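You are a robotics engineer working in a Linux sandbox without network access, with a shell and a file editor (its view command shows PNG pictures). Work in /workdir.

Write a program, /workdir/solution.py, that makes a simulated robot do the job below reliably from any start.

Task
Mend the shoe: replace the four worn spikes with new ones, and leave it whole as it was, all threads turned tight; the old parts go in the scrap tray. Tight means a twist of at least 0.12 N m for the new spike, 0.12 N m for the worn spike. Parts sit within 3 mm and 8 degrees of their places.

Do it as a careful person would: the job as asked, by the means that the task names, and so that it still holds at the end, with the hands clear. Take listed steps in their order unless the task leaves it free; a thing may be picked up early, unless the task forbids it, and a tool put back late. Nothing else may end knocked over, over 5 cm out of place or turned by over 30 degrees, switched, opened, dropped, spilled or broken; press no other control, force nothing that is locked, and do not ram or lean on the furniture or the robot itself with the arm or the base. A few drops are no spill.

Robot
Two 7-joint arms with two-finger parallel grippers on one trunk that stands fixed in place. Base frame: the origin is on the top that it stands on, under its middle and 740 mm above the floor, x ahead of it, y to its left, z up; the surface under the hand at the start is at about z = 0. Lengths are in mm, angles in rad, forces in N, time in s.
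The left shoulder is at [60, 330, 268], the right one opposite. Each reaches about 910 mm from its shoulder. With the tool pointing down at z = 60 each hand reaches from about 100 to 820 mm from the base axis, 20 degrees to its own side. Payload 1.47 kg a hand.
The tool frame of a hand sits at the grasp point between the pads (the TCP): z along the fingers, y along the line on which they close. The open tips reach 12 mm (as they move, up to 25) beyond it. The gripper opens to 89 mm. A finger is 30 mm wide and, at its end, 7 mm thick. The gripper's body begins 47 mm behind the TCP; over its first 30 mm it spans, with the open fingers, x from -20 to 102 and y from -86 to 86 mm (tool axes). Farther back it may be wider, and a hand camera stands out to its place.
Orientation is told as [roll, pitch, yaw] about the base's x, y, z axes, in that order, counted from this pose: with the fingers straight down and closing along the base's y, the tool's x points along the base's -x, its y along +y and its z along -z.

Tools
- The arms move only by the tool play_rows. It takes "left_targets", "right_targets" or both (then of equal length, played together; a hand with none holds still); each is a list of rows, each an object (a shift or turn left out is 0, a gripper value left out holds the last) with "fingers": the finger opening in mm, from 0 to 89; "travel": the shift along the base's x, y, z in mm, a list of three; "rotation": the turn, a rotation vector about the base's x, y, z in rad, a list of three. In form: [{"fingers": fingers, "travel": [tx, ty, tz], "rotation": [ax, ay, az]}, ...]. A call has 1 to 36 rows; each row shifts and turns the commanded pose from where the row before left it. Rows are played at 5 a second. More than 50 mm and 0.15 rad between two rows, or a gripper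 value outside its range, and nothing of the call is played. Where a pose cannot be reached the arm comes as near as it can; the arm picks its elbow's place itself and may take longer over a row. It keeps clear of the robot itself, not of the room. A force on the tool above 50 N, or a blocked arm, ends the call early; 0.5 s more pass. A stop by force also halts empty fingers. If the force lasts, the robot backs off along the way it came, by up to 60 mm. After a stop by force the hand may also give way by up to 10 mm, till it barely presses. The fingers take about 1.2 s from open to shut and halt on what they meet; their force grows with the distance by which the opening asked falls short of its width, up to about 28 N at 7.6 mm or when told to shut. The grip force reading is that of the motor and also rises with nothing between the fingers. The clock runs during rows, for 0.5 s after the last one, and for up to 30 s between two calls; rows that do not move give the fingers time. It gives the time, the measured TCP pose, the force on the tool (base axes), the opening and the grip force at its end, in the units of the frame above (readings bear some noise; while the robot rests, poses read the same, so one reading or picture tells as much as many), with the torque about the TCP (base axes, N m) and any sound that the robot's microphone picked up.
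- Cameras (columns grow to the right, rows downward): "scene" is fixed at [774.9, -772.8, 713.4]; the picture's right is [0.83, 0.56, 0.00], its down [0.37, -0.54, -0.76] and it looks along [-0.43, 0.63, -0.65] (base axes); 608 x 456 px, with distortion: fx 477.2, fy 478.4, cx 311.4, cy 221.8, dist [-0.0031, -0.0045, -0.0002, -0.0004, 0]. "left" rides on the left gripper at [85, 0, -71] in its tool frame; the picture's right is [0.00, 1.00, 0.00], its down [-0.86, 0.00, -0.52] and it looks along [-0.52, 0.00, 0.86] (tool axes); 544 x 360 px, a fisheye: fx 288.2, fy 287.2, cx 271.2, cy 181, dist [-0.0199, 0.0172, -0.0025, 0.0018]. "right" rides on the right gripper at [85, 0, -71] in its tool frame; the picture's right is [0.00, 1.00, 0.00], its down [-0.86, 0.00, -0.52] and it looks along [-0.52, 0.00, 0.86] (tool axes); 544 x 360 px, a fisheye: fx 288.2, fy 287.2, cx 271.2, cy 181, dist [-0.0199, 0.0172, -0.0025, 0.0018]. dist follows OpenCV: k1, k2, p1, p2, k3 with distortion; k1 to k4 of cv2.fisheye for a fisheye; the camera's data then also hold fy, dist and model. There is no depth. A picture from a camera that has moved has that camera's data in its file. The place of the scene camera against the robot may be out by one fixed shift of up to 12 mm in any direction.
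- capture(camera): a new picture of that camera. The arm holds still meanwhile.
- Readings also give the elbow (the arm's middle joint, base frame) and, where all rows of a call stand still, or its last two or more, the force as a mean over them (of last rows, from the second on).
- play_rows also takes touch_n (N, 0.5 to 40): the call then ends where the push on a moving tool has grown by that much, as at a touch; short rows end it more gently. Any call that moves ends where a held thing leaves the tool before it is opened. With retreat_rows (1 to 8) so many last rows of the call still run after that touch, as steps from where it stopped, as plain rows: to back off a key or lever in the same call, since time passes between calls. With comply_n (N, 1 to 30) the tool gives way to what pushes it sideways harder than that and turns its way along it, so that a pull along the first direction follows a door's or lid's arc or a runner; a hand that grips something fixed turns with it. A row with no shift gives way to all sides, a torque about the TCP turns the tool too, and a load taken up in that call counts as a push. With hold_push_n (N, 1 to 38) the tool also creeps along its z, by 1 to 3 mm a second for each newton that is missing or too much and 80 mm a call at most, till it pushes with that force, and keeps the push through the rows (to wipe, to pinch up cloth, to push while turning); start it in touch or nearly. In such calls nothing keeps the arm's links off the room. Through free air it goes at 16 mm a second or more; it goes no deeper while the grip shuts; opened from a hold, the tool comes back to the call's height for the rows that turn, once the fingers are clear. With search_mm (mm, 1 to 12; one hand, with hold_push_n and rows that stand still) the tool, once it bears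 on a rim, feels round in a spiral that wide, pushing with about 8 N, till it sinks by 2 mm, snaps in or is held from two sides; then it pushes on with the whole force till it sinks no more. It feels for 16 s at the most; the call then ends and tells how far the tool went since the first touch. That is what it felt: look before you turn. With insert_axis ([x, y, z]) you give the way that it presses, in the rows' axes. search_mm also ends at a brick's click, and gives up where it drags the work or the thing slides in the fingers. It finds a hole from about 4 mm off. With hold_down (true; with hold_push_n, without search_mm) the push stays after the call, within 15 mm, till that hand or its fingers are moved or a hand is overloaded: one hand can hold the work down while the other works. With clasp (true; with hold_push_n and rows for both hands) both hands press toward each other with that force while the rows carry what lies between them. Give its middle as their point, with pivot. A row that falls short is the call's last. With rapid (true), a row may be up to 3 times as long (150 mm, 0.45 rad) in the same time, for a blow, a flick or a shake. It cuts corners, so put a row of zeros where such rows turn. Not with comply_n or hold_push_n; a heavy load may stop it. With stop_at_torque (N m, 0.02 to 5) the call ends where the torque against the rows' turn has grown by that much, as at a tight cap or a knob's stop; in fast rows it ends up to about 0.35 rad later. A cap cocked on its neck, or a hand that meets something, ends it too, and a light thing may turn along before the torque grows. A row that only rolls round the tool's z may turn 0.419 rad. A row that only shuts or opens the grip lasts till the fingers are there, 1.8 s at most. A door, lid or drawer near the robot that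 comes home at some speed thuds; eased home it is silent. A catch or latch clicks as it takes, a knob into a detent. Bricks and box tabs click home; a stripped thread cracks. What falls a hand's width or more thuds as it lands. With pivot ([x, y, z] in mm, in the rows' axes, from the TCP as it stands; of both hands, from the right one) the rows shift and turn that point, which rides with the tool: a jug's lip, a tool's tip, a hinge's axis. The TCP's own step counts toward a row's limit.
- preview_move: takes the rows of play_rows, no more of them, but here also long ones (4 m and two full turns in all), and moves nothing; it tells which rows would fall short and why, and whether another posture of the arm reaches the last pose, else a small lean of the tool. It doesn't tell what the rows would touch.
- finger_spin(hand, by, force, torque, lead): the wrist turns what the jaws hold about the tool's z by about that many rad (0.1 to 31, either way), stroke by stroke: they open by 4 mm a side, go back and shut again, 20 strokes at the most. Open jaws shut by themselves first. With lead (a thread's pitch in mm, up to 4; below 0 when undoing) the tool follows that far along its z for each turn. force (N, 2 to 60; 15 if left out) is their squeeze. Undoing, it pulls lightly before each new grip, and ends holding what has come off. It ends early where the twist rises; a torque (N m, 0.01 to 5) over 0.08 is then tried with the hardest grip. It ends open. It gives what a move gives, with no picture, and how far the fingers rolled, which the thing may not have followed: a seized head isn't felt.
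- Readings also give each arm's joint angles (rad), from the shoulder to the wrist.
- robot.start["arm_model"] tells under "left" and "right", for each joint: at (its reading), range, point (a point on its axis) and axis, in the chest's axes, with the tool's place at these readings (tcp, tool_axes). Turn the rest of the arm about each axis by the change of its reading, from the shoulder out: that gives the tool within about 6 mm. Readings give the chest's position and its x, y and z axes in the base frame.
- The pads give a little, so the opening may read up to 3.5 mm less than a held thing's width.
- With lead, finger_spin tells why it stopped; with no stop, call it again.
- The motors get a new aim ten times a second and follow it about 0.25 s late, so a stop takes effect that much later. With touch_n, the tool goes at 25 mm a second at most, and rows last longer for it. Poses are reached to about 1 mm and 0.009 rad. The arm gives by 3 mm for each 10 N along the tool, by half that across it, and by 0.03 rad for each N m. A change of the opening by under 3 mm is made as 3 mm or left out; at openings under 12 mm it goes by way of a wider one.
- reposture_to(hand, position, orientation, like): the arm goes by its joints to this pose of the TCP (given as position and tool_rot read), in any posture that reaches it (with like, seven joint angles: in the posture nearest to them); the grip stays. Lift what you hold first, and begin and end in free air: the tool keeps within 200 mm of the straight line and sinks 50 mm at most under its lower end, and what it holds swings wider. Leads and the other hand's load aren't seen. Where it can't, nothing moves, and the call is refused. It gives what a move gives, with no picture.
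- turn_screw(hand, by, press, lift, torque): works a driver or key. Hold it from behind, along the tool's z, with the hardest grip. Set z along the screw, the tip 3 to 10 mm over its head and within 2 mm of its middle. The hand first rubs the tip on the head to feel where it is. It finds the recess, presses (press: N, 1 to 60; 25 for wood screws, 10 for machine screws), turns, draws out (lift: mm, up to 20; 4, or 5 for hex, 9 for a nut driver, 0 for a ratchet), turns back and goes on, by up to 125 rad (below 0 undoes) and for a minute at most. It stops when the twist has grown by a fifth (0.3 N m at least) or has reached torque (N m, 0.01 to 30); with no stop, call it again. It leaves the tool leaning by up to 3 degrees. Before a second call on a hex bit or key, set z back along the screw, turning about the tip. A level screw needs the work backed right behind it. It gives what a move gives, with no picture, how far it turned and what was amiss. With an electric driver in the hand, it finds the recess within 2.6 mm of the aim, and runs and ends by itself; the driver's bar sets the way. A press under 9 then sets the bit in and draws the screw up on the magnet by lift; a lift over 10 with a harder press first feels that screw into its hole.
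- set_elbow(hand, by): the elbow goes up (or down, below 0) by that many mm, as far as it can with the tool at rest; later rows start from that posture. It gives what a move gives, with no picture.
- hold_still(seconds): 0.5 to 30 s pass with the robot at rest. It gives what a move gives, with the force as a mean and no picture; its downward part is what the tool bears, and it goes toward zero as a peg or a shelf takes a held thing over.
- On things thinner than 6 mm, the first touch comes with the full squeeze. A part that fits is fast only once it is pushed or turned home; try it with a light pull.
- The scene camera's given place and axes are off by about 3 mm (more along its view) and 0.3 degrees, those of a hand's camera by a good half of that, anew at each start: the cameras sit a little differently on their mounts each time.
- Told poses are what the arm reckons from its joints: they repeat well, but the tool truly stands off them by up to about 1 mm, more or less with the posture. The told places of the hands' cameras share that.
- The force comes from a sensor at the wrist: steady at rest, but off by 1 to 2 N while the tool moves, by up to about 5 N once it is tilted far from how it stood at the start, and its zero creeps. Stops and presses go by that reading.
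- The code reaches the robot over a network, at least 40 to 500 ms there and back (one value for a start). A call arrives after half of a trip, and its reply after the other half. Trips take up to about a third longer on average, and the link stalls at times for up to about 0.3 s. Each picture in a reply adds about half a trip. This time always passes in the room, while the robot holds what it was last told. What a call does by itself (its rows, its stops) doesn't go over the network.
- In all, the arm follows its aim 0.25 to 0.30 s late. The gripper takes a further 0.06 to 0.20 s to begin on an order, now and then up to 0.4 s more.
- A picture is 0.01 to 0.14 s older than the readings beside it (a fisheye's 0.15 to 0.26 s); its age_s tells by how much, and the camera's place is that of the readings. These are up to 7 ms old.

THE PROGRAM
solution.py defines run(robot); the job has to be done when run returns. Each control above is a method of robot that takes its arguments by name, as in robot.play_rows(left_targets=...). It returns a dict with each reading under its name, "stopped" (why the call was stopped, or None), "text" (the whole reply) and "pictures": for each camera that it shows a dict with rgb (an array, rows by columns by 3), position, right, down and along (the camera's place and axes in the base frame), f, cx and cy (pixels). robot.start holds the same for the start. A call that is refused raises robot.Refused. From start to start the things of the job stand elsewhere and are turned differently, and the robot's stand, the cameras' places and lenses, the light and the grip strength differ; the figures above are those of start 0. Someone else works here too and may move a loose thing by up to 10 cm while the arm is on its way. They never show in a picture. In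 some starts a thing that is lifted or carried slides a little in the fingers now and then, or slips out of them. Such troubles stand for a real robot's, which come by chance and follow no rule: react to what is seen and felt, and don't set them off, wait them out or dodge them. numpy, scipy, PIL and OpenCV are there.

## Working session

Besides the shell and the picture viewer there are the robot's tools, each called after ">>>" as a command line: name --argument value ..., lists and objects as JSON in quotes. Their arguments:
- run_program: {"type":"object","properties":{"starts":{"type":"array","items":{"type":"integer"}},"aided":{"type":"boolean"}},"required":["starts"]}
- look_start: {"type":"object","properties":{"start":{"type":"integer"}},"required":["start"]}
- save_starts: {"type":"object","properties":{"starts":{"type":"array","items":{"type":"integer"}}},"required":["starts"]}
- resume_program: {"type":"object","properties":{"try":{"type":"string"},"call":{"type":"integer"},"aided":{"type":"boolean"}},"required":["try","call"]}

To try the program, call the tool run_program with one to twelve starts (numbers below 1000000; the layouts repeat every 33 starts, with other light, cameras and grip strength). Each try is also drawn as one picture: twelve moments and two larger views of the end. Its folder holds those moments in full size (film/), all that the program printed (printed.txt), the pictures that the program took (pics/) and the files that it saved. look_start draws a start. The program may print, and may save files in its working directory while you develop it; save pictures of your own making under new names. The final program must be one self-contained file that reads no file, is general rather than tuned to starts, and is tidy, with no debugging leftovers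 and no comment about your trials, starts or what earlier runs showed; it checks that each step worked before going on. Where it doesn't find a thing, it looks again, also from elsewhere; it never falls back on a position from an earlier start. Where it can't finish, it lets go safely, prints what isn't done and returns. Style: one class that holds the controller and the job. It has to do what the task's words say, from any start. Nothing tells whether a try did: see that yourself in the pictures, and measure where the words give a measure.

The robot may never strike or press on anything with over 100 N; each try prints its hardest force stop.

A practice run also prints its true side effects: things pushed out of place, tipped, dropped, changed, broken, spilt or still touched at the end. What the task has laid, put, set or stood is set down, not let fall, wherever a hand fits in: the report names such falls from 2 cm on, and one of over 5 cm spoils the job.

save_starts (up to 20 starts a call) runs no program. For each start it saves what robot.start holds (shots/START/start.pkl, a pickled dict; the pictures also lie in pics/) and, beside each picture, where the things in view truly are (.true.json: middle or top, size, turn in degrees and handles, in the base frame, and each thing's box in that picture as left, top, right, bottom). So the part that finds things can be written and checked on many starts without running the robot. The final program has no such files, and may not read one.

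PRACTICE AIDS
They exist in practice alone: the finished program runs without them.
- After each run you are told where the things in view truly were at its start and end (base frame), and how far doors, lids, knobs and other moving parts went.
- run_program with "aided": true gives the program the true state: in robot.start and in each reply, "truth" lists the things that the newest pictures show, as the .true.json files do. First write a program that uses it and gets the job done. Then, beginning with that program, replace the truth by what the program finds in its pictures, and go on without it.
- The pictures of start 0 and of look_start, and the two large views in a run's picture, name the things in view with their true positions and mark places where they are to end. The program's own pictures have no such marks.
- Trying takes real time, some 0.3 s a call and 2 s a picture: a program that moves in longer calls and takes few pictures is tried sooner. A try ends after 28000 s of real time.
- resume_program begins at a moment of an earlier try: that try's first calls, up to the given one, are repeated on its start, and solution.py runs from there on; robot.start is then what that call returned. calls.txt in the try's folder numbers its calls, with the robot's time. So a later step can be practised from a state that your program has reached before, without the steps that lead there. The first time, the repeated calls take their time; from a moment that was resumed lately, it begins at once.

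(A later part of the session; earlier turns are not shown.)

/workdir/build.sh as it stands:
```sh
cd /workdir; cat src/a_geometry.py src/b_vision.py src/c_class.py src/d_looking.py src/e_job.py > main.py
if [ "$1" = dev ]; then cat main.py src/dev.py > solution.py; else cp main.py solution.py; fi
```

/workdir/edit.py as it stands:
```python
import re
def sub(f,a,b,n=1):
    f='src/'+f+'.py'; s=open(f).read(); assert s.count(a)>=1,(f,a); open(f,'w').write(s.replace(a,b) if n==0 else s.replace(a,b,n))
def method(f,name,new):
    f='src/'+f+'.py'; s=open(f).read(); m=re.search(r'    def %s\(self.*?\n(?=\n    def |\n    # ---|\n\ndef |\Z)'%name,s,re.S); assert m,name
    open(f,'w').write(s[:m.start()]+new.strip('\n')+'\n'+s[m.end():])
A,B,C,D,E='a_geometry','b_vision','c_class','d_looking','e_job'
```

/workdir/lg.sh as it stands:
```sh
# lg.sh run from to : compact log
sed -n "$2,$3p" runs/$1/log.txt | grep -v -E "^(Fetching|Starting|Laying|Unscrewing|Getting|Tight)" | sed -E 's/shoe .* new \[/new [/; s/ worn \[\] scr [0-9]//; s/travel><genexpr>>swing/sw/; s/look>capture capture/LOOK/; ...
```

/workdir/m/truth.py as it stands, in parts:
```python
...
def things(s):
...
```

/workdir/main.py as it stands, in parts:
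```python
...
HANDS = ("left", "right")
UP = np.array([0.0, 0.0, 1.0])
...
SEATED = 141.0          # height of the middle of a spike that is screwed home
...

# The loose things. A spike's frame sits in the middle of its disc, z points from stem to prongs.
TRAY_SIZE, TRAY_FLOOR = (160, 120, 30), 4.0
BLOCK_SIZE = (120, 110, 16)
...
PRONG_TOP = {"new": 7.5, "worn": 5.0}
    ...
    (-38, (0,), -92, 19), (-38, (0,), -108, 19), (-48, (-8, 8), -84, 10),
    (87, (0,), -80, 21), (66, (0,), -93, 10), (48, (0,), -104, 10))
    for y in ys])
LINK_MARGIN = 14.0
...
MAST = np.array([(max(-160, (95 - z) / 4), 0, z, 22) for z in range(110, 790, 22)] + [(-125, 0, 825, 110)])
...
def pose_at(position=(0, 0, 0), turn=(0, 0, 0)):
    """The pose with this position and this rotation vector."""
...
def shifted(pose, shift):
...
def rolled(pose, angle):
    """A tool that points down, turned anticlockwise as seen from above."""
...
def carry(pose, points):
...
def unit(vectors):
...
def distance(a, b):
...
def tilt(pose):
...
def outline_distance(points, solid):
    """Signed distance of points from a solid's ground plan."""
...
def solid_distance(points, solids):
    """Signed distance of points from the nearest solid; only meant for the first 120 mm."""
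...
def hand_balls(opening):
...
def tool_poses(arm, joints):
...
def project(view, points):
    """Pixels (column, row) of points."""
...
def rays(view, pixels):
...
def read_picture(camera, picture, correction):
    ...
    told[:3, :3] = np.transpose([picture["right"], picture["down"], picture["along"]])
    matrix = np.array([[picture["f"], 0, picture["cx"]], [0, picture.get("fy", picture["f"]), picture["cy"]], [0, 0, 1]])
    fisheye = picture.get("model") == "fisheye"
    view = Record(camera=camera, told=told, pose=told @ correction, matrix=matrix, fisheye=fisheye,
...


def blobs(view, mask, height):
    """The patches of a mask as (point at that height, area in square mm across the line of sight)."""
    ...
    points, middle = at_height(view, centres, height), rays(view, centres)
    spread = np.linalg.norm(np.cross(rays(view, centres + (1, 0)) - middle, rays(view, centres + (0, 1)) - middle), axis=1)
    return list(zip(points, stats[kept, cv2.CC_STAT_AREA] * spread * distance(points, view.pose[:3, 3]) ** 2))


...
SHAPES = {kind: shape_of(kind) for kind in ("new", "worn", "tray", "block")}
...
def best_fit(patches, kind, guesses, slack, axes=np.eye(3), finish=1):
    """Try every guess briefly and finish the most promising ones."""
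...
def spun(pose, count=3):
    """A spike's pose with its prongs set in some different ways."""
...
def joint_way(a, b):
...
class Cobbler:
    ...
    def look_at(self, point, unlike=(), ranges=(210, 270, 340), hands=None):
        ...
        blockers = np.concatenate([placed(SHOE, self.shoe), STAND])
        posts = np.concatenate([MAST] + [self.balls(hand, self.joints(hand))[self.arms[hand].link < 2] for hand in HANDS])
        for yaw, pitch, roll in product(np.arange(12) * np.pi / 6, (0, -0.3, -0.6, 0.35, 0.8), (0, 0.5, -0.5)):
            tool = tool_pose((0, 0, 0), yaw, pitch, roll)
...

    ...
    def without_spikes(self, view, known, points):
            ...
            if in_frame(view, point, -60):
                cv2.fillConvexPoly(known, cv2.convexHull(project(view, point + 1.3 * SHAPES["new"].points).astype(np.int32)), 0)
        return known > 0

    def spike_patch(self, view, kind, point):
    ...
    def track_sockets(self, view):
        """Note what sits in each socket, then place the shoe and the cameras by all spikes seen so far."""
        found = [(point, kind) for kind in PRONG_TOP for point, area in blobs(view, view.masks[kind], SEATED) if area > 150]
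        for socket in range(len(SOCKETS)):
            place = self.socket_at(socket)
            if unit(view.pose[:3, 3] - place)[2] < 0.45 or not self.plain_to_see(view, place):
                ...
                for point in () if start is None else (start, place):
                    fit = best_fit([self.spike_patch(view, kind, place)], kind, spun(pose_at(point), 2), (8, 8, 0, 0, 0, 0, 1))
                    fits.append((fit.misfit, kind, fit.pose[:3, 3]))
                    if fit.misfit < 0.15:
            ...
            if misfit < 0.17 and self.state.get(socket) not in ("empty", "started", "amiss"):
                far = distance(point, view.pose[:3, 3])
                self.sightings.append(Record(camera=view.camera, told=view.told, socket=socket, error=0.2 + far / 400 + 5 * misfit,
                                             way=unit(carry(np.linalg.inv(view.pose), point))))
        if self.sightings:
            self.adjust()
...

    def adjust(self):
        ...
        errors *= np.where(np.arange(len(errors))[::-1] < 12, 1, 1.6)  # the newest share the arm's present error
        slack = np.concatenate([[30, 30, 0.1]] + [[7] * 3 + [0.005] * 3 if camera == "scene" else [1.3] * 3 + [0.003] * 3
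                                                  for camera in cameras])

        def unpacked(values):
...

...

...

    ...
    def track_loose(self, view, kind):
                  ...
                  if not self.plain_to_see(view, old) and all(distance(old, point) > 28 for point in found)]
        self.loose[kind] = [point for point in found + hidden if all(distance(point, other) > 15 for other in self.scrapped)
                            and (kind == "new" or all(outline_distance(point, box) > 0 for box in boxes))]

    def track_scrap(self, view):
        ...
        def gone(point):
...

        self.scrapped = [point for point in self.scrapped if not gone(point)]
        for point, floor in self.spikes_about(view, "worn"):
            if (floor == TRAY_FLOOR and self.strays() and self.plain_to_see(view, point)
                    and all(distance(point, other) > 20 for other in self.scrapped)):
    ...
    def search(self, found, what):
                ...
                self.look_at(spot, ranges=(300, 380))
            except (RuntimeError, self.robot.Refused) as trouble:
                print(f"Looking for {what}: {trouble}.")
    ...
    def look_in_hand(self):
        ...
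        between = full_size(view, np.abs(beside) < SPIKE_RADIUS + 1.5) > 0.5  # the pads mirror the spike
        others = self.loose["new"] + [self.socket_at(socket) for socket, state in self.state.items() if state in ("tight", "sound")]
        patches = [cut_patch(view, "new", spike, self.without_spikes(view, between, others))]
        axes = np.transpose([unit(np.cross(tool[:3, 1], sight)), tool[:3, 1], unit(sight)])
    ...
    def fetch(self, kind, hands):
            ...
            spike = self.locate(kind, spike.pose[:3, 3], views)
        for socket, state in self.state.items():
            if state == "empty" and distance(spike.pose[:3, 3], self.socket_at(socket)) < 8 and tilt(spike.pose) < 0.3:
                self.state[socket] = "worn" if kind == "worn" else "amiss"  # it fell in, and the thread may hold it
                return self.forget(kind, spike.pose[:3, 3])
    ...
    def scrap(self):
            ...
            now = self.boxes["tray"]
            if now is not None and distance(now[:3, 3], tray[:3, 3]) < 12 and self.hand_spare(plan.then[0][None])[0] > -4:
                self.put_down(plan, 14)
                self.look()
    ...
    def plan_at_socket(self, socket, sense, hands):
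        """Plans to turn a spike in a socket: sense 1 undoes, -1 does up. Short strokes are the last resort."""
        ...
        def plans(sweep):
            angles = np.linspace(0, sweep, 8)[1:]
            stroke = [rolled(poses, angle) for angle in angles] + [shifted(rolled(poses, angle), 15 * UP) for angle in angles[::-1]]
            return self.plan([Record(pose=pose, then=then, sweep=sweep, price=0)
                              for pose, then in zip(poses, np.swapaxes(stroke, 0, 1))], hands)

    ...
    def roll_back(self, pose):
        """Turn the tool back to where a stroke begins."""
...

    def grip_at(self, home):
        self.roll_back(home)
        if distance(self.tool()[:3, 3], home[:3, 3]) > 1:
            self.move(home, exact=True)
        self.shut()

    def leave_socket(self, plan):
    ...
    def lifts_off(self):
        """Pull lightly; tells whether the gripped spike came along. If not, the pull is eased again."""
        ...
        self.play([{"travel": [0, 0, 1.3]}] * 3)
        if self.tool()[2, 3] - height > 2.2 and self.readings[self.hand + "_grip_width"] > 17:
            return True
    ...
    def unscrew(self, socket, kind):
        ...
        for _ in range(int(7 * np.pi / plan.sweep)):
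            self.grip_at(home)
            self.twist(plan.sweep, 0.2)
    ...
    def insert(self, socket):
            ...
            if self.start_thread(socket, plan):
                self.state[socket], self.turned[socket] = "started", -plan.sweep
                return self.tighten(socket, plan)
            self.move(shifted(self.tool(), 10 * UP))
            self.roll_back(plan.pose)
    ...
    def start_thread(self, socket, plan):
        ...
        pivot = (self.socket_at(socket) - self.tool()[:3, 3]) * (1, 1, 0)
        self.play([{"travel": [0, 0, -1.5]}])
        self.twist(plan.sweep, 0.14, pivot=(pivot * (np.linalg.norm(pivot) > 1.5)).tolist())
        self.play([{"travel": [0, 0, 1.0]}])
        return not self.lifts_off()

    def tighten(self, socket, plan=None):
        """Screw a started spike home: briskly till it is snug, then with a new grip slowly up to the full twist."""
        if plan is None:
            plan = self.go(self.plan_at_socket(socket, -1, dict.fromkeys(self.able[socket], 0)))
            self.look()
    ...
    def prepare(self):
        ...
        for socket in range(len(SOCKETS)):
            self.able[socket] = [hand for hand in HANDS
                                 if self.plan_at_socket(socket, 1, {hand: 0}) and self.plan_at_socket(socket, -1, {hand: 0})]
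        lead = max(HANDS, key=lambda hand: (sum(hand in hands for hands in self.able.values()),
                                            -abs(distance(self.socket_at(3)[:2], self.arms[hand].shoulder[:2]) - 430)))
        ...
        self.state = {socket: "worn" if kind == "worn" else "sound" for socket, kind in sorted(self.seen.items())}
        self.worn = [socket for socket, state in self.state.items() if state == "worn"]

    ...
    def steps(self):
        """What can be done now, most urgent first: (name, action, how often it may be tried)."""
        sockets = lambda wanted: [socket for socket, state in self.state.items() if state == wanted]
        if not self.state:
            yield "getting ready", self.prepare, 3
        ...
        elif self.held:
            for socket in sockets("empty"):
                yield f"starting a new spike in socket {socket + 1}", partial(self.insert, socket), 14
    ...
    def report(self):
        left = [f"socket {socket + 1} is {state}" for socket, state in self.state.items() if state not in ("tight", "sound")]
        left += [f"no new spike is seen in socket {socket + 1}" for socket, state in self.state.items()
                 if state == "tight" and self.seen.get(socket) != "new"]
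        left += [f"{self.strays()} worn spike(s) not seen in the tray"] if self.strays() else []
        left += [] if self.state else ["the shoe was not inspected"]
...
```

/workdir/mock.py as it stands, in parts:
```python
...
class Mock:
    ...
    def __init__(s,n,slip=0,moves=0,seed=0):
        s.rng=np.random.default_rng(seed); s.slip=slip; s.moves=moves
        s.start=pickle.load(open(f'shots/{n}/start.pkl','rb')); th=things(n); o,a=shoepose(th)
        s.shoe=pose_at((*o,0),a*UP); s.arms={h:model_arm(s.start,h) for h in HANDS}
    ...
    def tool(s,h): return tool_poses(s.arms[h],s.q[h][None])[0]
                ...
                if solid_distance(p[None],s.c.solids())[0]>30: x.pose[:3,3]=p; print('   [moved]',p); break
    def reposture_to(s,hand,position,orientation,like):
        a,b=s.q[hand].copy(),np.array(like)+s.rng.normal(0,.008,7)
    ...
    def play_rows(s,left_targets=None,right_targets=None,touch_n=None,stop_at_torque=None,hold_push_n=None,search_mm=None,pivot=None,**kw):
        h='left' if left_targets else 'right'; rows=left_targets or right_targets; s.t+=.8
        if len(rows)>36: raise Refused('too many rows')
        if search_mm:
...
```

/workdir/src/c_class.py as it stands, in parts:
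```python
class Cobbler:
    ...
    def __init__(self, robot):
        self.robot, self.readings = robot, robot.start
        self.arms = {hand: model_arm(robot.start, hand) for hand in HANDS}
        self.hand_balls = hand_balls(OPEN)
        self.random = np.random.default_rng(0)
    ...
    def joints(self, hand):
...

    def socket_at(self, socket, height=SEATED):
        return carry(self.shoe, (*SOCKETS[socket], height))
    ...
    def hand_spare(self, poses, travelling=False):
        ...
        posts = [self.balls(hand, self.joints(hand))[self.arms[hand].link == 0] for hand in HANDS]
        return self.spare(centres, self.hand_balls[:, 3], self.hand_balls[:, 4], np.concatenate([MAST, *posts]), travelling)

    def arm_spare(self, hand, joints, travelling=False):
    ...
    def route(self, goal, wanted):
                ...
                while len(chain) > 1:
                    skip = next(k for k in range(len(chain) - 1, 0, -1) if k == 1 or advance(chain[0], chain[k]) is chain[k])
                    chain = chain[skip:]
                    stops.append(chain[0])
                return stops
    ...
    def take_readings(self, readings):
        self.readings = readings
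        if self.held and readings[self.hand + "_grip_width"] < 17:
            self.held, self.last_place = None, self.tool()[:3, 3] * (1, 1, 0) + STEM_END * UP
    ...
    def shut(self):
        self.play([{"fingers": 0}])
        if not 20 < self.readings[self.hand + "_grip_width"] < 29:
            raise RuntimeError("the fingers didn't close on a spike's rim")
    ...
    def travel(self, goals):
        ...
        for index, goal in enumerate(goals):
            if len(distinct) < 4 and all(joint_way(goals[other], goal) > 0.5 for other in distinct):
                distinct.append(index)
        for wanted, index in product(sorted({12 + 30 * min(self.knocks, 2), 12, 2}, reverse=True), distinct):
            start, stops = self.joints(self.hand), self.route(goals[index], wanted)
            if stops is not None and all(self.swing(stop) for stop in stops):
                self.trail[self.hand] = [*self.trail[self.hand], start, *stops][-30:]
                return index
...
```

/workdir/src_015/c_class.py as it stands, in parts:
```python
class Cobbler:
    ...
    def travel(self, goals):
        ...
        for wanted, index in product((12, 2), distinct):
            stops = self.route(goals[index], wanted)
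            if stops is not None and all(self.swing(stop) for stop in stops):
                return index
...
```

```bash
cd /workdir; cat > t57.py <<'EOF'
from t53 import *
st,goals=pickle.load(open('noway%s.pkl'%sys.argv[1],'rb')); c=Cobbler.__new__(Cobbler); vars(c).update(st); h=c.hand
T=[c.joints(h)]+c.trail[h][::-1][:14]
for a,b in zip(T,T[1:]):
    w=np.linspace(a,b,40); s=c.arm_spare(h,w,True); print(b.round(1),tool_poses(c.arms[h],b[None])[0,:3,3].round(),'min %.0f end %.0f'%(s.min(),s[-1]),why(c,w[s.argmin()]))
print(c.joints(HANDS[h=='left']), c.parking)
EOF
python t57.py 20
```

```text
[ 0.5 -0.5  1.8  2.3  0.6  0.8 -1.5] [-250.   14.   90.] min 25 end 26 room 25 own 30 mast 30 self 86 lim 90 rise 59
[ 0.9 -0.4  1.6  2.4  0.2  0.8 -1.8] [-262.   35.  132.] min 26 end 54 room 26 own 31 mast 31 self 86 lim 90 rise 59
[ 0.9 -0.4  1.6  2.4  0.2  0.8 -1.8] [-262.   35.  132.] min 54 end 54 room 54 own 75 mast 75 self 80 lim 82 rise 58
[ 0.8 -0.6  1.8  2.4  0.2  0.6 -1.8] [-261.   32.   87.] min 20 end 20 room 20 own 109 mast 109 self 73 lim 77 rise 56
[ 0.9 -0.6  1.7  2.4  0.2  0.7 -1.8] [-265.   40.  105.] min 20 end 38 room 20 own 109 mast 109 self 73 lim 77 rise 56
[ 0.4 -0.4  1.9  2.3  0.5  0.8 -1.7] [-245.   11.   90.] min 19 end 19 room 26 own 19 mast 19 self 87 lim 88 rise 61
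[ 0.4 -0.4  1.9  2.3  0.5  0.8 -1.8] [-245.   11.   90.] min 19 end 19 room 26 own 19 mast 19 self 87 lim 88 rise 61
[ 1.2 -0.4  1.3  2.5  0.2  0.5 -2.4] [-250.   38.  133.] min 19 end 53 room 26 own 19 mast 19 self 86 lim 88 rise 61
[ 1.2 -0.4  1.3  2.5  0.2  0.5 -2.4] [-250.   38.  133.] min 53 end 53 room 54 own 56 mast 56 self 53 lim 61 rise 60
[ 0.6 -1.   1.4  2.2  1.   1.3 -1.6] [-237.   14.  138.] min 34 end 34 room 54 own 38 mast 38 self 92 lim 88 rise 34
[ 0.6 -1.   1.4  2.2  1.   1.3 -1.6] [-237.   14.  138.] min 34 end 34 room 54 own 38 mast 38 self 92 lim 88 rise 34
[ 0.7 -1.2  1.7  2.   0.6  1.2 -1.6] [-276.   29.   84.] min 17 end 17 room 17 own 166 mast 166 self 133 lim 64 rise 30
[ 0.7 -1.2  1.7  2.   0.6  1.3 -1.6] [-286.   35.  101.] min 17 end 29 room 17 own 166 mast 166 self 133 lim 64 rise 30
[ 0.6 -1.   1.6  2.2  1.1  1.2 -2.1] [-245.   11.   93.] min 26 end 29 room 26 own 106 mast 106 self 109 lim 80 rise 34
[-0.05 -0.2   0.36  1.58  0.    1.76 -2.34] {'left': array([-2.49,  0.37,  0.55,  1.41, -0.  ,  1.36,  2.5 ]), 'right': array([-0.05, -0.2 ,  0.36,  1.58,  0.  ,  1.76, -2.34])}
```

```bash
cd /workdir; python - <<'EOF'
from edit import *
sub(C,'''            start, stops = self.joints(self.hand), self.route(goals[index], wanted)
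''','''            stops = self.route(goals[index], wanted)
''')
sub(C,"self.trail[self.hand] = [*self.trail[self.hand], start, *stops][-30:]","self.trail[self.hand] = [*self.trail[self.hand], *stops][-40:]")
sub(C,"if len(distinct) < 4 and all(joint_way(goals[other], goal) > 0.5 for other in distinct):","if len(distinct) < 5 and all(joint_way(goals[other], goal) > 0.4 * len(distinct) ** 1.5 for other in distinct):")
EOF
sh build.sh; export OMP_NUM_THREADS=1; (timeout 570 python t50.py 55 26 88 > o1.txt 2>&1 &) ; timeout 570 python t50.py 20 22 92 53 2>&1; cat o1.txt
```

```text
20 OK  sim 798s calls 400 pics 51 minclear 16.8 falls []
22 OK  sim 971s calls 475 pics 55 minclear 8.5 falls []
92 OK  sim 831s calls 418 pics 43 minclear 8.7 falls []
53 OK  sim 805s calls 403 pics 53 minclear 12.0 falls []
55 OK  sim 832s calls 420 pics 44 minclear 7.5 falls []
26 OK  sim 854s calls 416 pics 42 minclear 8.6 falls []
88 OK  sim 822s calls 416 pics 44 minclear 7.6 falls []
```

```bash
cd /workdir; python - <<'EOF'
from edit import *
sub(D,'''        self.scrapped = [point for point in self.scrapped if not gone(point)]
''','''        self.scrapped = [point for point in self.scrapped if not gone(point)
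                         and all(outline_distance(point, tray) < 0 for tray in self.box_solid("tray"))]
''')
sub(E,'''    def grip_at(self, home):
        self.roll_back(home)
        if distance(self.tool()[:3, 3], home[:3, 3]) > 1:
            self.move(home, exact=True)
        self.shut()
''','''    def grip_at(self, socket, home):
        self.roll_back(home)
        if distance(self.tool()[:3, 3], home[:3, 3]) > 1:
            self.move(home, exact=True)
        try:
            self.shut()
        except RuntimeError:
            if self.grip_width() < 10:
                self.state[socket], self.last_place = "empty", self.socket_at(socket)
            raise
''')
sub(E,"self.grip_at(home)","self.grip_at(socket, home)",0)
sub(C,'''    def socket_at(self''','''    def grip_width(self):
        return self.readings[self.hand + "_grip_width"]

    def socket_at(self''')
sub(C,'if self.held and readings[self.hand + "_grip_width"] < 17:','if self.held and self.grip_width() < 17:')
sub(C,'if not 20 < self.readings[self.hand + "_grip_width"] < 29:','if not 20 < self.grip_width() < 29:')
sub(E,'and self.readings[self.hand + "_grip_width"] > 17:','and self.grip_width() > 17:')
sub(E,'''                self.state[socket], self.turned[socket] = "started", -plan.sweep
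                return self.tighten(socket, plan)
''','''                return self.tighten(socket, plan)
''')
sub(E,'''        self.play([{"travel": [0, 0, -1.5]}])
        self.twist(plan.sweep, 0.14, pivot=(pivot * (np.linalg.norm(pivot) > 1.5)).tolist())
        self.play([{"travel": [0, 0, 1.0]}])
        return not self.lifts_off()
''','''        self.play([{"travel": [0, 0, -1.5]}])
        spike, self.held = self.held, None  # from here on the thread may hold it, so a failure ends in letting go
        self.state[socket], self.turned[socket] = "started", -plan.sweep
        self.twist(plan.sweep, 0.14, pivot=(pivot * (np.linalg.norm(pivot) > 1.5)).tolist())
        self.play([{"travel": [0, 0, 1.0]}])
        if self.lifts_off():
            self.state[socket], self.held = "empty", spike
        return self.state[socket] == "started"
''')
sub(C,'''        self.robot, self.readings = robot, robot.start
''','''        self.robot, self.readings = robot, robot.start
        self.troubles = (RuntimeError, ValueError, robot.Refused)
''')
sub(E,"except (RuntimeError, self.robot.Refused) as trouble:","except self.troubles as trouble:",0)
sub(D,"except (RuntimeError, self.robot.Refused) as trouble:","except self.troubles as trouble:",0)
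s=open('mock.py').read()
s=s.replace("    def reposture_to(s,","""    def tray_trouble(s,h):
        x=s.inhand(h); B=s.box['tray']
        if s.traymoves and x and x.kind=='worn' and distance(s.tool(h)[:3,3],B[:3,3])<150 and s.rng.random()<.3:
            for _ in range(200):
                d=np.append(s.rng.uniform(-70,70,2),0); N=shifted(B,d); P=carry(N,SHAPES['tray'].points); s.box['tray']=None; sol=s.c.solids(); s.box['tray']=B
                new=[y.pose[:3,3] for y in s.spikes if y.kind=='new' and y.socket is None]
                if np.linalg.norm(d)>50 and solid_distance(P,sol).min()>8 and s.c.on_bench(P,10).all() and all(distance(P,p).min()>30 for p in new):
                    for y in s.spikes:
                        if y.socket is None and not y.held and s.floor(y.pose[:3,3])==TRAY_FLOOR: y.pose=shifted(y.pose,d)
                    s.box['tray']=N; s.traymoves-=1; print('   [tray moved]',d); return
    def reposture_to(s,""")
s=s.replace("s.moves=moves\n","s.moves=moves; s.traymoves=int(os.environ.get('TRAY',0))\n")
s=s.replace("        if len(rows)>36: raise","        s.tray_trouble(h)\n        if len(rows)>36: raise")
open('mock.py','w').write(s)
EOF
sh build.sh; export OMP_NUM_THREADS=1; (TRAY=2 timeout 570 python mock.py 0 3 5 13 28 9 > o1.txt 2>&1 &) ; SLIP=0.06 MOVES=2 timeout 570 python mock.py 1 2 4 6 8 18 2>&1; cat o1.txt
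```

```text
1 OK  sim 708s calls 355 pics 40 minclear 13.3 falls [] cpu 58s
        [moved] [ 414.92 -518.66    7.  ]
        [moved] [ 354.5  -577.46    7.  ]
       That failed: the spike isn't where it was seen.
2 OK  sim 663s calls 339 pics 40 minclear 13.2 falls [78] cpu 52s
        [moved] [ 333.92 -386.92    7.  ]
        [slip] worn [ 211.64 -121.35   11.82] 25.49662187213612
       That failed: the spike has slipped out of the fingers.
        [moved] [ 287.75 -435.41    7.  ]
       That failed: the spike isn't where it was seen.
4 OK  sim 835s calls 418 pics 53 minclear 15.8 falls [57, 210] cpu 78s
        [slip] new [ 396.83 -352.21    7.5 ] 179.98269050234265
       That failed: the spike has slipped out of the fingers.
        [slip] worn [ 413.   -509.4     7.82] 25.496621883321623
       That failed: the spike has slipped out of the fingers.
        [moved] [ 296.18 -392.3     8.  ]
6 OK  sim 776s calls 387 pics 46 minclear 16.2 falls [] cpu 56s
        [moved] [ 331.32 -117.19    7.  ]
8 OK  sim 832s calls 422 pics 48 minclear 8.2 falls [225] cpu 96s
        [moved] [ 414.01 -378.26    7.  ]
        [moved] [ 258.65 -257.47    7.  ]
        [slip] new [ 452.21 -498.64    7.  ] 0.0
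       That failed: the spike has slipped out of the fingers.
0 OK  sim 711s calls 363 pics 44 minclear 13.4 falls [] cpu 56s
        [tray moved] [67.47 10.    0.  ]
        [tray moved] [38.17 66.96  0.  ]
3 OK  sim 647s calls 328 pics 33 minclear 14.0 falls [] cpu 52s
        [tray moved] [-42.91 -40.06   0.  ]
        [tray moved] [ 28.93 -57.66   0.  ]
5 OK  sim 760s calls 368 pics 47 minclear 9.5 falls [] cpu 53s
        [tray moved] [-64.53 -49.13   0.  ]
        [tray moved] [-41.55 -63.14   0.  ]
13 OK  sim 731s calls 363 pics 40 minclear 8.6 falls [] cpu 48s
        [tray moved] [-53.21 -29.62   0.  ]
        [tray moved] [58.38 18.86  0.  ]
28 OK  sim 750s calls 381 pics 48 minclear 11.2 falls [] cpu 60s
        [tray moved] [ 30.48 -60.34   0.  ]
       That failed: no hand can get there.
        [tray moved] [-15.28 -59.06   0.  ]
9 OK  sim 635s calls 326 pics 33 minclear 11.6 falls [] cpu 51s
        [tray moved] [-51.36 -32.26   0.  ]
        [tray moved] [65.76 24.32  0.  ]
```

```bash
cd /workdir; pkill -f mock.py; sh build.sh; cp main.py mock.py cam.py truth.py m/; cd m; export OMP_NUM_THREADS=1; export SLIP=0.04 MOVES=1 SEED=100; nohup python mock.py 18 $(seq 0 15) > ../mock_c.txt 2>&1 & 
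cd /workdir/m; nohup python mock.py 16 17 $(seq 19 32) > ../mock_d.txt 2>&1 &
cd /workdir; awk 'length>120 {print FILENAME": "FNR": "length}' src/[a-e]_*.py; python -m pyflakes main.py 2>&1 | head
```

```text
src/b_vision.py: 49: 121
src/b_vision.py: 80: 123
src/c_class.py: 109: 124
src/c_class.py: 244: 125
src/c_class.py: 368: 123
src/d_looking.py: 18: 122
src/d_looking.py: 72: 128
src/d_looking.py: 83: 124
src/d_looking.py: 93: 127
src/d_looking.py: 102: 131
src/d_looking.py: 113: 121
src/d_looking.py: 195: 124
src/d_looking.py: 269: 132
src/e_job.py: 169: 122
src/e_job.py: 184: 132
src/e_job.py: 346: 125
src/e_job.py: 427: 125
python3.13: No module named pyflakes
```

```bash
cd /workdir; python - <<'EOF'
from edit import *
sub(A,'''    (87, (0,), -80, 21), (66, (0,), -93, 10), (48, (0,), -104, 10))
    for y in ys])''','''    (87, (0,), -80, 21), (66, (0,), -93, 10), (48, (0,), -104, 10)) for y in ys])''')
sub(B,'''    matrix = np.array([[picture["f"], 0, picture["cx"]], [0, picture.get("fy", picture["f"]), picture["cy"]], [0, 0, 1]])
''','''    matrix = np.diag([picture["f"], picture.get("fy", picture["f"]), 1.0])
    matrix[:2, 2] = picture["cx"], picture["cy"]
''')
sub(B,'''    spread = np.linalg.norm(np.cross(rays(view, centres + (1, 0)) - middle, rays(view, centres + (0, 1)) - middle), axis=1)
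''','''    across, down = (rays(view, centres + step) - middle for step in ((1, 0), (0, 1)))
    spread = np.linalg.norm(np.cross(across, down), axis=1)
''')
sub(C,'''        return self.spare(centres, self.hand_balls[:, 3], self.hand_balls[:, 4], np.concatenate([MAST, *posts]), travelling)
''','''        return self.spare(centres, *self.hand_balls[:, 3:].T, np.concatenate([MAST, *posts]), travelling)
''')
sub(C,'''                    skip = next(k for k in range(len(chain) - 1, 0, -1) if k == 1 or advance(chain[0], chain[k]) is chain[k])
''','''                    skip = next(k for k in range(len(chain) - 1, 0, -1)
                                if k == 1 or advance(chain[0], chain[k]) is chain[k])
''')
sub(C,'''            if len(distinct) < 5 and all(joint_way(goals[other], goal) > 0.4 * len(distinct) ** 1.5 for other in distinct):
''','''            apart = 0.4 * len(distinct) ** 1.5
            if len(distinct) < 5 and all(joint_way(goals[other], goal) > apart for other in distinct):
''')
sub(D,'''        posts = np.concatenate([MAST] + [self.balls(hand, self.joints(hand))[self.arms[hand].link < 2] for hand in HANDS])
''','''        posts = [self.balls(hand, self.joints(hand))[self.arms[hand].link < 2] for hand in HANDS]
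        posts = np.concatenate([MAST, *posts])
''')
sub(D,'''                cv2.fillConvexPoly(known, cv2.convexHull(project(view, point + 1.3 * SHAPES["new"].points).astype(np.int32)), 0)
''','''                pixels = project(view, point + 1.3 * SHAPES["new"].points).astype(np.int32)
                cv2.fillConvexPoly(known, cv2.convexHull(pixels), 0)
''')
sub(D,'''        found = [(point, kind) for kind in PRONG_TOP for point, area in blobs(view, view.masks[kind], SEATED) if area > 150]
''','''        found = [(point, kind) for kind in PRONG_TOP
                 for point, area in blobs(view, view.masks[kind], SEATED) if area > 150]
''')
sub(D,'''                    fit = best_fit([self.spike_patch(view, kind, place)], kind, spun(pose_at(point), 2), (8, 8, 0, 0, 0, 0, 1))
''','''                    patch = self.spike_patch(view, kind, place)
                    fit = best_fit([patch], kind, spun(pose_at(point), 2), (8, 8, 0, 0, 0, 0, 1))
''')
sub(D,'''                far = distance(point, view.pose[:3, 3])
                self.sightings.append(Record(camera=view.camera, told=view.told, socket=socket, error=0.2 + far / 400 + 5 * misfit,
                                             way=unit(carry(np.linalg.inv(view.pose), point))))
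''','''                error = 0.2 + distance(point, view.pose[:3, 3]) / 400 + 5 * misfit
                self.sightings.append(Record(camera=view.camera, told=view.told, socket=socket, error=error,
                                             way=unit(carry(np.linalg.inv(view.pose), point))))
''')
sub(D,'''        slack = np.concatenate([[30, 30, 0.1]] + [[7] * 3 + [0.005] * 3 if camera == "scene" else [1.3] * 3 + [0.003] * 3
                                                  for camera in cameras])
''','''        mounts = [(7, 0.005) if camera == "scene" else (1.3, 0.003) for camera in cameras]
        slack = np.append((30, 30, 0.1), np.repeat(mounts, 3))
''')
sub(D,'''        self.loose[kind] = [point for point in found + hidden if all(distance(point, other) > 15 for other in self.scrapped)
''','''        self.loose[kind] = [point for point in found + hidden
                            if all(distance(point, other) > 15 for other in self.scrapped)
''')
sub(D,'''        others = self.loose["new"] + [self.socket_at(socket) for socket, state in self.state.items() if state in ("tight", "sound")]
''','''        others = self.loose["new"] + [self.socket_at(socket) for socket in self.sockets("tight", "sound")]
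''')
sub(C,'''    def socket_at(self''','''    def sockets(self, *states):
        return [socket for socket, state in self.state.items() if state in states]

    def socket_at(self''')
sub(E,'''        sockets = lambda wanted: [socket for socket, state in self.state.items() if state == wanted]
''','')
sub(E,'in sockets("','in self.sockets("',0)
sub(E,'''self.worn = [socket for socket, state in self.state.items() if state == "worn"]''','''self.worn = self.sockets("worn")''')
sub(E,'''        for socket, state in self.state.items():
            if state == "empty" and distance(spike.pose[:3, 3], self.socket_at(socket)) < 8 and tilt(spike.pose) < 0.3:
''','''        for socket in self.sockets("empty"):
            if distance(spike.pose[:3, 3], self.socket_at(socket)) < 8 and tilt(spike.pose) < 0.3:
''')
sub(E,'''            if now is not None and distance(now[:3, 3], tray[:3, 3]) < 12 and self.hand_spare(plan.then[0][None])[0] > -4:
''','''            stayed = now is not None and distance(now[:3, 3], tray[:3, 3]) < 12
            if stayed and self.hand_spare(plan.then[0][None])[0] > -4:
''')
sub(E,'''            stroke = [rolled(poses, angle) for angle in angles] + [shifted(rolled(poses, angle), 15 * UP) for angle in angles[::-1]]
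''','''            stroke = [rolled(poses, angle) for angle in angles]
            stroke += [shifted(turned, 15 * UP) for turned in stroke[::-1]]
''')
sub(E,'''            self.able[socket] = [hand for hand in HANDS
                                 if self.plan_at_socket(socket, 1, {hand: 0}) and self.plan_at_socket(socket, -1, {hand: 0})]
''','''            self.able[socket] = [hand for hand in HANDS
                                 if all(self.plan_at_socket(socket, sense, {hand: 0}) for sense in (1, -1))]
''')
sub(E,'''        left = [f"socket {socket + 1} is {state}" for socket, state in self.state.items() if state not in ("tight", "sound")]
        left += [f"no new spike is seen in socket {socket + 1}" for socket, state in self.state.items()
                 if state == "tight" and self.seen.get(socket) != "new"]
''','''        left = [f"socket {socket + 1} {trouble}" for state, trouble in UNFINISHED.items() for socket in self.sockets(state)]
        left += [f"no new spike is seen in socket {socket + 1}" for socket in self.sockets("tight")
                 if self.seen.get(socket) != "new"]
''')
sub(E,'''f"socket {socket + 1} {trouble}" for state, trouble in UNFINISHED.items() for socket in self.sockets(state)]''','''f"socket {socket + 1} {lack}" for state, lack in UNFINISHED.items() for socket in self.sockets(state)]''')
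sub(A,'''
# The loose things.''','''UNFINISHED = {"worn": "still holds a worn spike", "empty": "is empty", "started": "holds a spike that isn't tight",
              "amiss": "holds a spike that sits badly"}

# The loose things.''')
EOF
sh build.sh; awk 'length>120 {print FILENAME": "FNR": "length}' src/[a-e]_*.py; python - <<'EOF'
import ast,re,collections
s=open('/workdir/main.py').read(); t=ast.parse(s)
names=[n.name for n in ast.walk(t) if isinstance(n,ast.FunctionDef)]+[x.id for n in t.body if isinstance(n,ast.Assign) for y in n.targets for x in ast.walk(y) if isinstance(x,ast.Name)]+[a.asname or a.name for n in t.body if isinstance(n,(ast.Import,ast.ImportFrom)) for a in n.names]+re.findall(r'self\.(\w+)',s)
print([n for n in set(names) if len(re.findall(r'\b%s\b'%n,s))<2], len(s.split('\n')))
EOF
grep -n "self\.[a-z_]* =" src/c_class.py | head -30 | cut -c1-60 >/dev/null; cat mock_c.txt mock_d.txt | cut -c1-150
```

```text
['__init__', 'run'] 1710
```

```bash
cd /workdir; sleep 570; cat mock_c.txt mock_d.txt | cut -c1-150 | grep -v "moved\|slipped out"
```

```text
18 OK  sim 706s calls 354 pics 38 minclear 10.4 falls [] cpu 42s
0 OK  sim 699s calls 356 pics 39 minclear 16.8 falls [] cpu 48s
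1 OK  sim 858s calls 418 pics 58 minclear 12.3 falls [57] cpu 71s
        [slip] new [ 442.26 -263.31   12.35] 89.99999999808172
       That failed: the spike isn't where it was seen.
2 OK  sim 759s calls 386 pics 47 minclear 16.7 falls [198] cpu 65s
        [slip] worn [ 425.88 -154.26    5.  ] 179.99999879258172
3 OK  sim 636s calls 325 pics 33 minclear 11.9 falls [] cpu 48s
4 BAD sim 793s calls 393 pics 56 minclear 15.8 falls [77] cpu 69s
        [slip] worn [ 166.67 -165.13  151.27] 89.99999999999996
       That failed: the spike isn't where it was seen.
       That failed: the spike isn't where it was seen.
       That failed: the spike isn't where it was seen.
5 BAD sim 1035s calls 484 pics 129 minclear 6.7 falls [57] cpu 201s
        [slip] new [ 219.92 -126.17   12.56] 89.99999791523474
       That failed: no hand can get there.
       That failed: no hand can get there.
       That failed: no hand can get there.
       That failed: no hand can get there.
       That failed: no hand can get there.
       That failed: no hand can get there.
       That failed: no hand can get there.
       That failed: no hand can get there.
       That failed: no hand can get there.
       That failed: no hand can get there.
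       That failed: no hand can get there.
       That failed: no hand can get there.
       That failed: no hand can get there.
       That failed: no hand can get there.
       That failed: no hand can get there.
       That failed: no hand can get there.
       That failed: no hand can get there.
     Not done: socket 8 is empty.
6 OK  sim 728s calls 363 pics 39 minclear 16.1 falls [] cpu 44s
16 OK  sim 641s calls 333 pics 34 minclear 16.8 falls [78] cpu 44s
        [slip] worn [203.62 -64.12  11.8 ] 25.496621852533206
17 OK  sim 655s calls 342 pics 39 minclear 15.5 falls [77] cpu 48s
        [slip] worn [327.37 -26.25   7.82] 25.496621883321655
19 OK  sim 886s calls 436 pics 62 minclear 13.1 falls [73, 61] cpu 77s
        [slip] new [ 479.   -573.66    7.51] 179.96537124523383
        [slip] new [ 456.76 -573.66    7.5 ] 179.99999829245272
20 OK  sim 827s calls 406 pics 59 minclear 16.8 falls [104] cpu 74s
       That failed: what lies there doesn't look like a spike.
        [slip] new [-205.98   47.82    7.82] 25.496621883321684
21 OK  sim 1074s calls 507 pics 96 minclear 12.5 falls [165] cpu 170s
       That failed: the fingers didn't close on a spike's rim.
       That failed: the fingers didn't close on a spike's rim.
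       That failed: the fingers didn't close on a spike's rim.
       That failed: the fingers didn't close on a spike's rim.
       That failed: the views of the spike don't agree.
       That failed: what lies there doesn't look like a spike.
        [slip] new [ 503.06 -327.55   23.  ] 0.0
```

```bash
cd /workdir; cat > mlog.sh <<'EOF'
# mlog.sh start : mock with the logging wrapper; log in runs/m<start>/log.txt
cd /workdir; d=runs/m$1; mkdir -p $d/v; cat src/[a-e]_*.py src/dev.py > $d/main.py; cp mock.py cam.py truth.py $d/; ln -sfn /workdir/shots $d/shots; cd $d; OMP_NUM_THREADS=1 timeout 560 python mock.py $1 | cut -c1-150
EOF
export SLIP=0.04 MOVES=1 SEED=100; PICS=1 sh mlog.sh 4; grep -n "==\|failed" runs/m4/log.txt | cut -c1-120
```

```text
4 BAD sim 793s calls 393 pics 56 minclear 15.8 falls [77] cpu 60s
        [moved] [ 302.83 -394.53    7.  ]
        [slip] worn [ 166.67 -165.13  151.27] 89.99999999999996
       That failed: the spike has slipped out of the fingers.
       That failed: the spike isn't where it was seen.
       That failed: the spike isn't where it was seen.
       That failed: the spike isn't where it was seen.
     Traceback (most recent call last):
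       File "/workdir/runs/m4/mock.py", line 167, in <module>
         try: run(m)
              ~~~^^^
       File "/workdir/runs/m4/main.py", line 1778, in run
         _print("sim time", tap.time, "calls", tap.n, "cpu %.0f" % time.process_time())
                                                                   ^^^^^^^^^^^^^^^^^
     AttributeError: 'types.SimpleNamespace' object has no attribute 'process_time'
1:== getting ready
23:== unscrewing the worn spike in socket 1
55:== laying worn spike 1 in the tray
68:== fetching a new spike for socket 1
92:== starting a new spike in socket 1
131:== unscrewing the worn spike in socket 5
163:== laying worn spike 2 in the tray
181:== fetching a new spike for socket 5
208:== starting a new spike in socket 5
250:== unscrewing the worn spike in socket 6
282:== laying worn spike 3 in the tray
295:== fetching a new spike for socket 6
317:== starting a new spike in socket 6
359:== unscrewing the worn spike in socket 8
391:== laying worn spike 4 in the tray
401:  That failed: the spike has slipped out of the fingers.
407:== FAILED
408:== finding worn spike 4
412:== fetching a new spike for socket 8
433:== starting a new spike in socket 8
472:== finding worn spike 4
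476:== checking the work
489:== finding worn spike 4
497:  That failed: the spike isn't where it was seen.
503:== FAILED
504:== checking the work
517:== finding worn spike 4
525:  That failed: the spike isn't where it was seen.
531:== FAILED
532:== finding worn spike 4
536:== checking the work
561:== finding worn spike 4
569:  That failed: the spike isn't where it was seen.
575:== FAILED
576:== checking the work
```

```bash
cd /workdir; sed -n '395,412p;472,504p' runs/m4/log.txt | sed -E 's/travel><genexpr>>swing/sw/; s/ F \[.*//; s/array//' | cut -c1-260; cat mock_c.txt mock_d.txt | grep "^[0-9]" | cut -c1-100
```

```text
324 <genexpr>>swing>reposture r   t 600.374450085558 p [-3.72315022140441, -945.4483403857658, 322.4105423430419] r [0.2331266922681186, -0.36076324475702126, -1.0719652264398438]
325 <genexpr>>swing>reposture r   t 601.9013145148784 p [389.90595285204824, -770.8097958942731, 285.9469321220118] r [0.2174628346866994, -0.4523129110007267, -0.05025651721124459]
326 <genexpr>>swing>reposture r   t 603.4195339866111 p [524.4907790883068, -396.36274141377044, 259.32051085802397] r [0.06760990366813563, -0.4809015738022693, 1.0483176109093038]
327 <genexpr>>swing>reposture r   t 604.9464920134683 p [361.56470733239246, -99.002306579672, 204.46937259697904] r [-0.05693834914536011, -0.3597935396439076, 2.1336411804304207]
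   [slip] worn [ 166.67 -165.13  151.27] 89.99999999999996
328 <genexpr>>swing>reposture r   t 606.4633804912736 p [108.16354706765372, -61.15654657768505, 111.81230562309082] r [-5.082586995497351e-06, -0.17450427629175302, 3.1415807800011084]
  That failed: the spike has slipped out of the fingers.
329 back_off>release r 1x{'fingers': 36.0}  t 608.0633804912736 p [108.16354706765384, -61.156546577685106, 111.81230562309094] r [-5.082586996163485e-06, -0.17450427629175302, 3.141580780001109]
330 back_off>look>capture capture scene
   shoe [ 364.02 -302.99] -45.00 nnnnnnnw 74 tray (([130.84, -75.23]), -45) block [ 456.03 -399.97] new [[545.0, -473.0, 7.0]] worn [] scr 4
331 back_off>look>capture capture right
   shoe [ 364.02 -302.99] -45.00 nnnnnnnw 74 tray (([131.03, -75.37]), -45) block [ 456.03 -399.97] new [[545.0, -473.0, 7.0]] worn [] scr 3
== FAILED
== finding worn spike 4
Finding worn spike 4.
332 search>look>capture capture scene
   shoe [ 364.01 -302.99] -45.00 nnnnnnnw 81 tray (([130.97, -75.33]), 135) block [ 456.02 -399.98] new [[545.0, -473.0, 7.0]] worn [] scr 4
== fetching a new spike for socket 8
== finding worn spike 4
Finding worn spike 4.
381 search>look>capture capture scene
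   shoe [ 364.01 -303.  ] -45.00 nnnnnnnn 92 tray (([130.78, -75.44]), -45) block [ 456.   -399.93] new [] worn [] scr 4
== checking the work
Checking the work.
382 <genexpr>>swing>reposture r   t 695.3802759215273 p [127.52958088307508, -69.50453633282666, 197.78475885858734] r [5.516829868279505e-05, -0.00010880166511162415, -1.0472694890267102]
383 look_at>look>capture capture right
   shoe [ 364.01 -303.  ] -45.00 nnnnnnnn 93 tray (([130.73, -75.26]), -45) block [ 456.   -399.93] new [] worn [] scr 3
384 <genexpr>>swing>reposture r   t 697.7854750886913 p [269.06302145143184, -219.05144373364072, 286.1852437434386] r [1.617329807457324e-05, -0.0001150239479292825, -1.5708773454938445]
385 look_at>look>capture capture right
   shoe [ 364.01 -303.  ] -45.01 n-nnnnnn 100 tray (([130.73, -75.26]), -45) block [ 456.03 -400.02] new [] worn [[96.0, -187.0, 7.0]] scr 3
386 <genexpr>>swing>reposture r   t 700.84777480131 p [303.5442686428059, -285.9536118646659, 286.1999999999973] r [-1.3766765505351941e-14, 1.687538997430238e-14, -3.141592653589786]
387 look_at>look>capture capture right
   shoe [ 364.01 -303.  ] -45.00 nnnnnnnn 108 tray (([130.73, -75.26]), -45) block [ 456.03 -400.02] new [] worn [[12.0, -81.0, 7.0], [96.0, -187.0, 7.0]] scr 3
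388 <genexpr>>swing>reposture r   t 703.3647703386398 p [399.34418512488395, -591.2664099267608, 273.041737646398] r [0.06723200638694327, -0.5363294667650753, 1.0954282778008166]
389 <genexpr>>swing>reposture r   t 705.403796611993 p [-3.723150216909346, -945.448340364957, 322.4105423334184] r [0.23312669218846205, -0.360763244914754, -1.0719652264693995]
== finding worn spike 4
Finding worn spike 4.
390 <genexpr>>swing>reposture r   t 707.0745843891673 p [390.10814538839753, -736.7721308432492, 269.4989537061249] r [0.18835242693177773, -0.44241845778610966, 0.3532822554570469]
391 <genexpr>>swing>reposture r   t 708.7531769510222 p [476.5287104842594, -362.82805562858806, 255.4954191702348] r [-0.03170071112470063, -0.4729041379538599, 1.8806662669736003]
392 <genexpr>>swing>reposture r   t 710.4331937455238 p [293.8719167511566, -125.70689316090744, 232.87217628218167] r [-0.13873812313796385, -0.3203495039347257, -2.9289727263904557]
393 <genexpr>>swing>reposture r   t 712.1134189165139 p [96.24734980941736, -126.26509308483975, 179.6131679642122] r [0.00011555292477893886, -0.3000616787064099, -1.5708942401328594]
394 look_at>look>capture capture right
   shoe [ 364.01 -303.  ] -45.00 nnnnnnnn 109 tray (([130.77, -75.19]), -45) block [ 456.03 -400.02] new [] worn [[12.0, -81.0, 7.0]] scr 3
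  That failed: the spike isn't where it was seen.
395 back_off>release r 1x{'fingers': 36.0}  t 714.2134189165139 p [96.24734980941736, -126.26509308483975, 179.6131679642122] r [0.00011555292477893886, -0.3000616787064099, -1.5708942401328594]
396 back_off>look>capture capture scene
   shoe [ 364.02 -303.  ] -45.00 nnnnnnnn 117 tray (([130.77, -75.19]), -45) block [ 456.04 -400.  ] new [] worn [[12.0, -81.0, 7.0]] scr 4
397 back_off>look>capture capture right
   shoe [ 364.02 -303.  ] -45.00 nnnnnnnn 118 tray (([130.79, -75.18]), -45) block [ 456.04 -400.  ] new [] worn [[12.0, -81.0, 7.0]] scr 4
== FAILED
== checking the work
18 OK  sim 706s calls 354 pics 38 minclear 10.4 falls [] cpu 42s
0 OK  sim 699s calls 356 pics 39 minclear 16.8 falls [] cpu 48s
1 OK  sim 858s calls 418 pics 58 minclear 12.3 falls [57] cpu 71s
2 OK  sim 759s calls 386 pics 47 minclear 16.7 falls [198] cpu 65s
3 OK  sim 636s calls 325 pics 33 minclear 11.9 falls [] cpu 48s
4 BAD sim 793s calls 393 pics 56 minclear 15.8 falls [77] cpu 69s
5 BAD sim 1035s calls 484 pics 129 minclear 6.7 falls [57] cpu 201s
6 OK  sim 728s calls 363 pics 39 minclear 16.1 falls [] cpu 44s
7 OK  sim 804s calls 394 pics 50 minclear 12.2 falls [205, 101] cpu 88s
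8 OK  sim 801s calls 407 pics 41 minclear 8.5 falls [] cpu 79s
9 OK  sim 648s calls 330 pics 39 minclear 7.0 falls [76, 250] cpu 44s
10 OK  sim 959s calls 445 pics 130 minclear 8.6 falls [96] cpu 99s
11 OK  sim 826s calls 410 pics 54 minclear 9.9 falls [190] cpu 70s
12 OK  sim 670s calls 332 pics 34 minclear 10.1 falls [] cpu 43s
13 OK  sim 738s calls 366 pics 38 minclear 8.6 falls [] cpu 44s
14 OK  sim 733s calls 370 pics 45 minclear 14.5 falls [175] cpu 58s
15 OK  sim 764s calls 381 pics 42 minclear 8.9 falls [] cpu 54s
16 OK  sim 641s calls 333 pics 34 minclear 16.8 falls [78] cpu 44s
17 OK  sim 655s calls 342 pics 39 minclear 15.5 falls [77] cpu 48s
19 OK  sim 886s calls 436 pics 62 minclear 13.1 falls [73, 61] cpu 77s
20 OK  sim 827s calls 406 pics 59 minclear 16.8 falls [104] cpu 74s
21 OK  sim 1074s calls 507 pics 96 minclear 12.5 falls [165] cpu 170s
22 BAD sim 1455s calls 657 pics 214 minclear 8.1 falls [554] cpu 228s
23 BAD sim 1588s calls 659 pics 341 minclear 12.9 falls [441] cpu 217s
24 OK  sim 719s calls 365 pics 43 minclear 16.8 falls [76] cpu 49s
25 BAD sim 526s calls 254 pics 69 minclear 18.1 falls [57] cpu 64s
26 OK  sim 799s calls 393 pics 38 minclear 8.6 falls [] cpu 65s
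27 OK  sim 747s calls 367 pics 45 minclear 13.0 falls [117, 77] cpu 55s
28 BAD sim 2500s calls 971 pics 574 minclear 16.0 falls [209, 290] cpu 322s
29 BAD sim 1514s calls 618 pics 342 minclear 16.7 falls [297] cpu 240s
30 BAD sim 1838s calls 781 pics 348 minclear 16.1 falls [57] cpu 338s
31 OK  sim 777s calls 391 pics 54 minclear 11.8 falls [79] cpu 68s
32 OK  sim 623s calls 326 pics 35 minclear 9.2 falls [] cpu 46s
```

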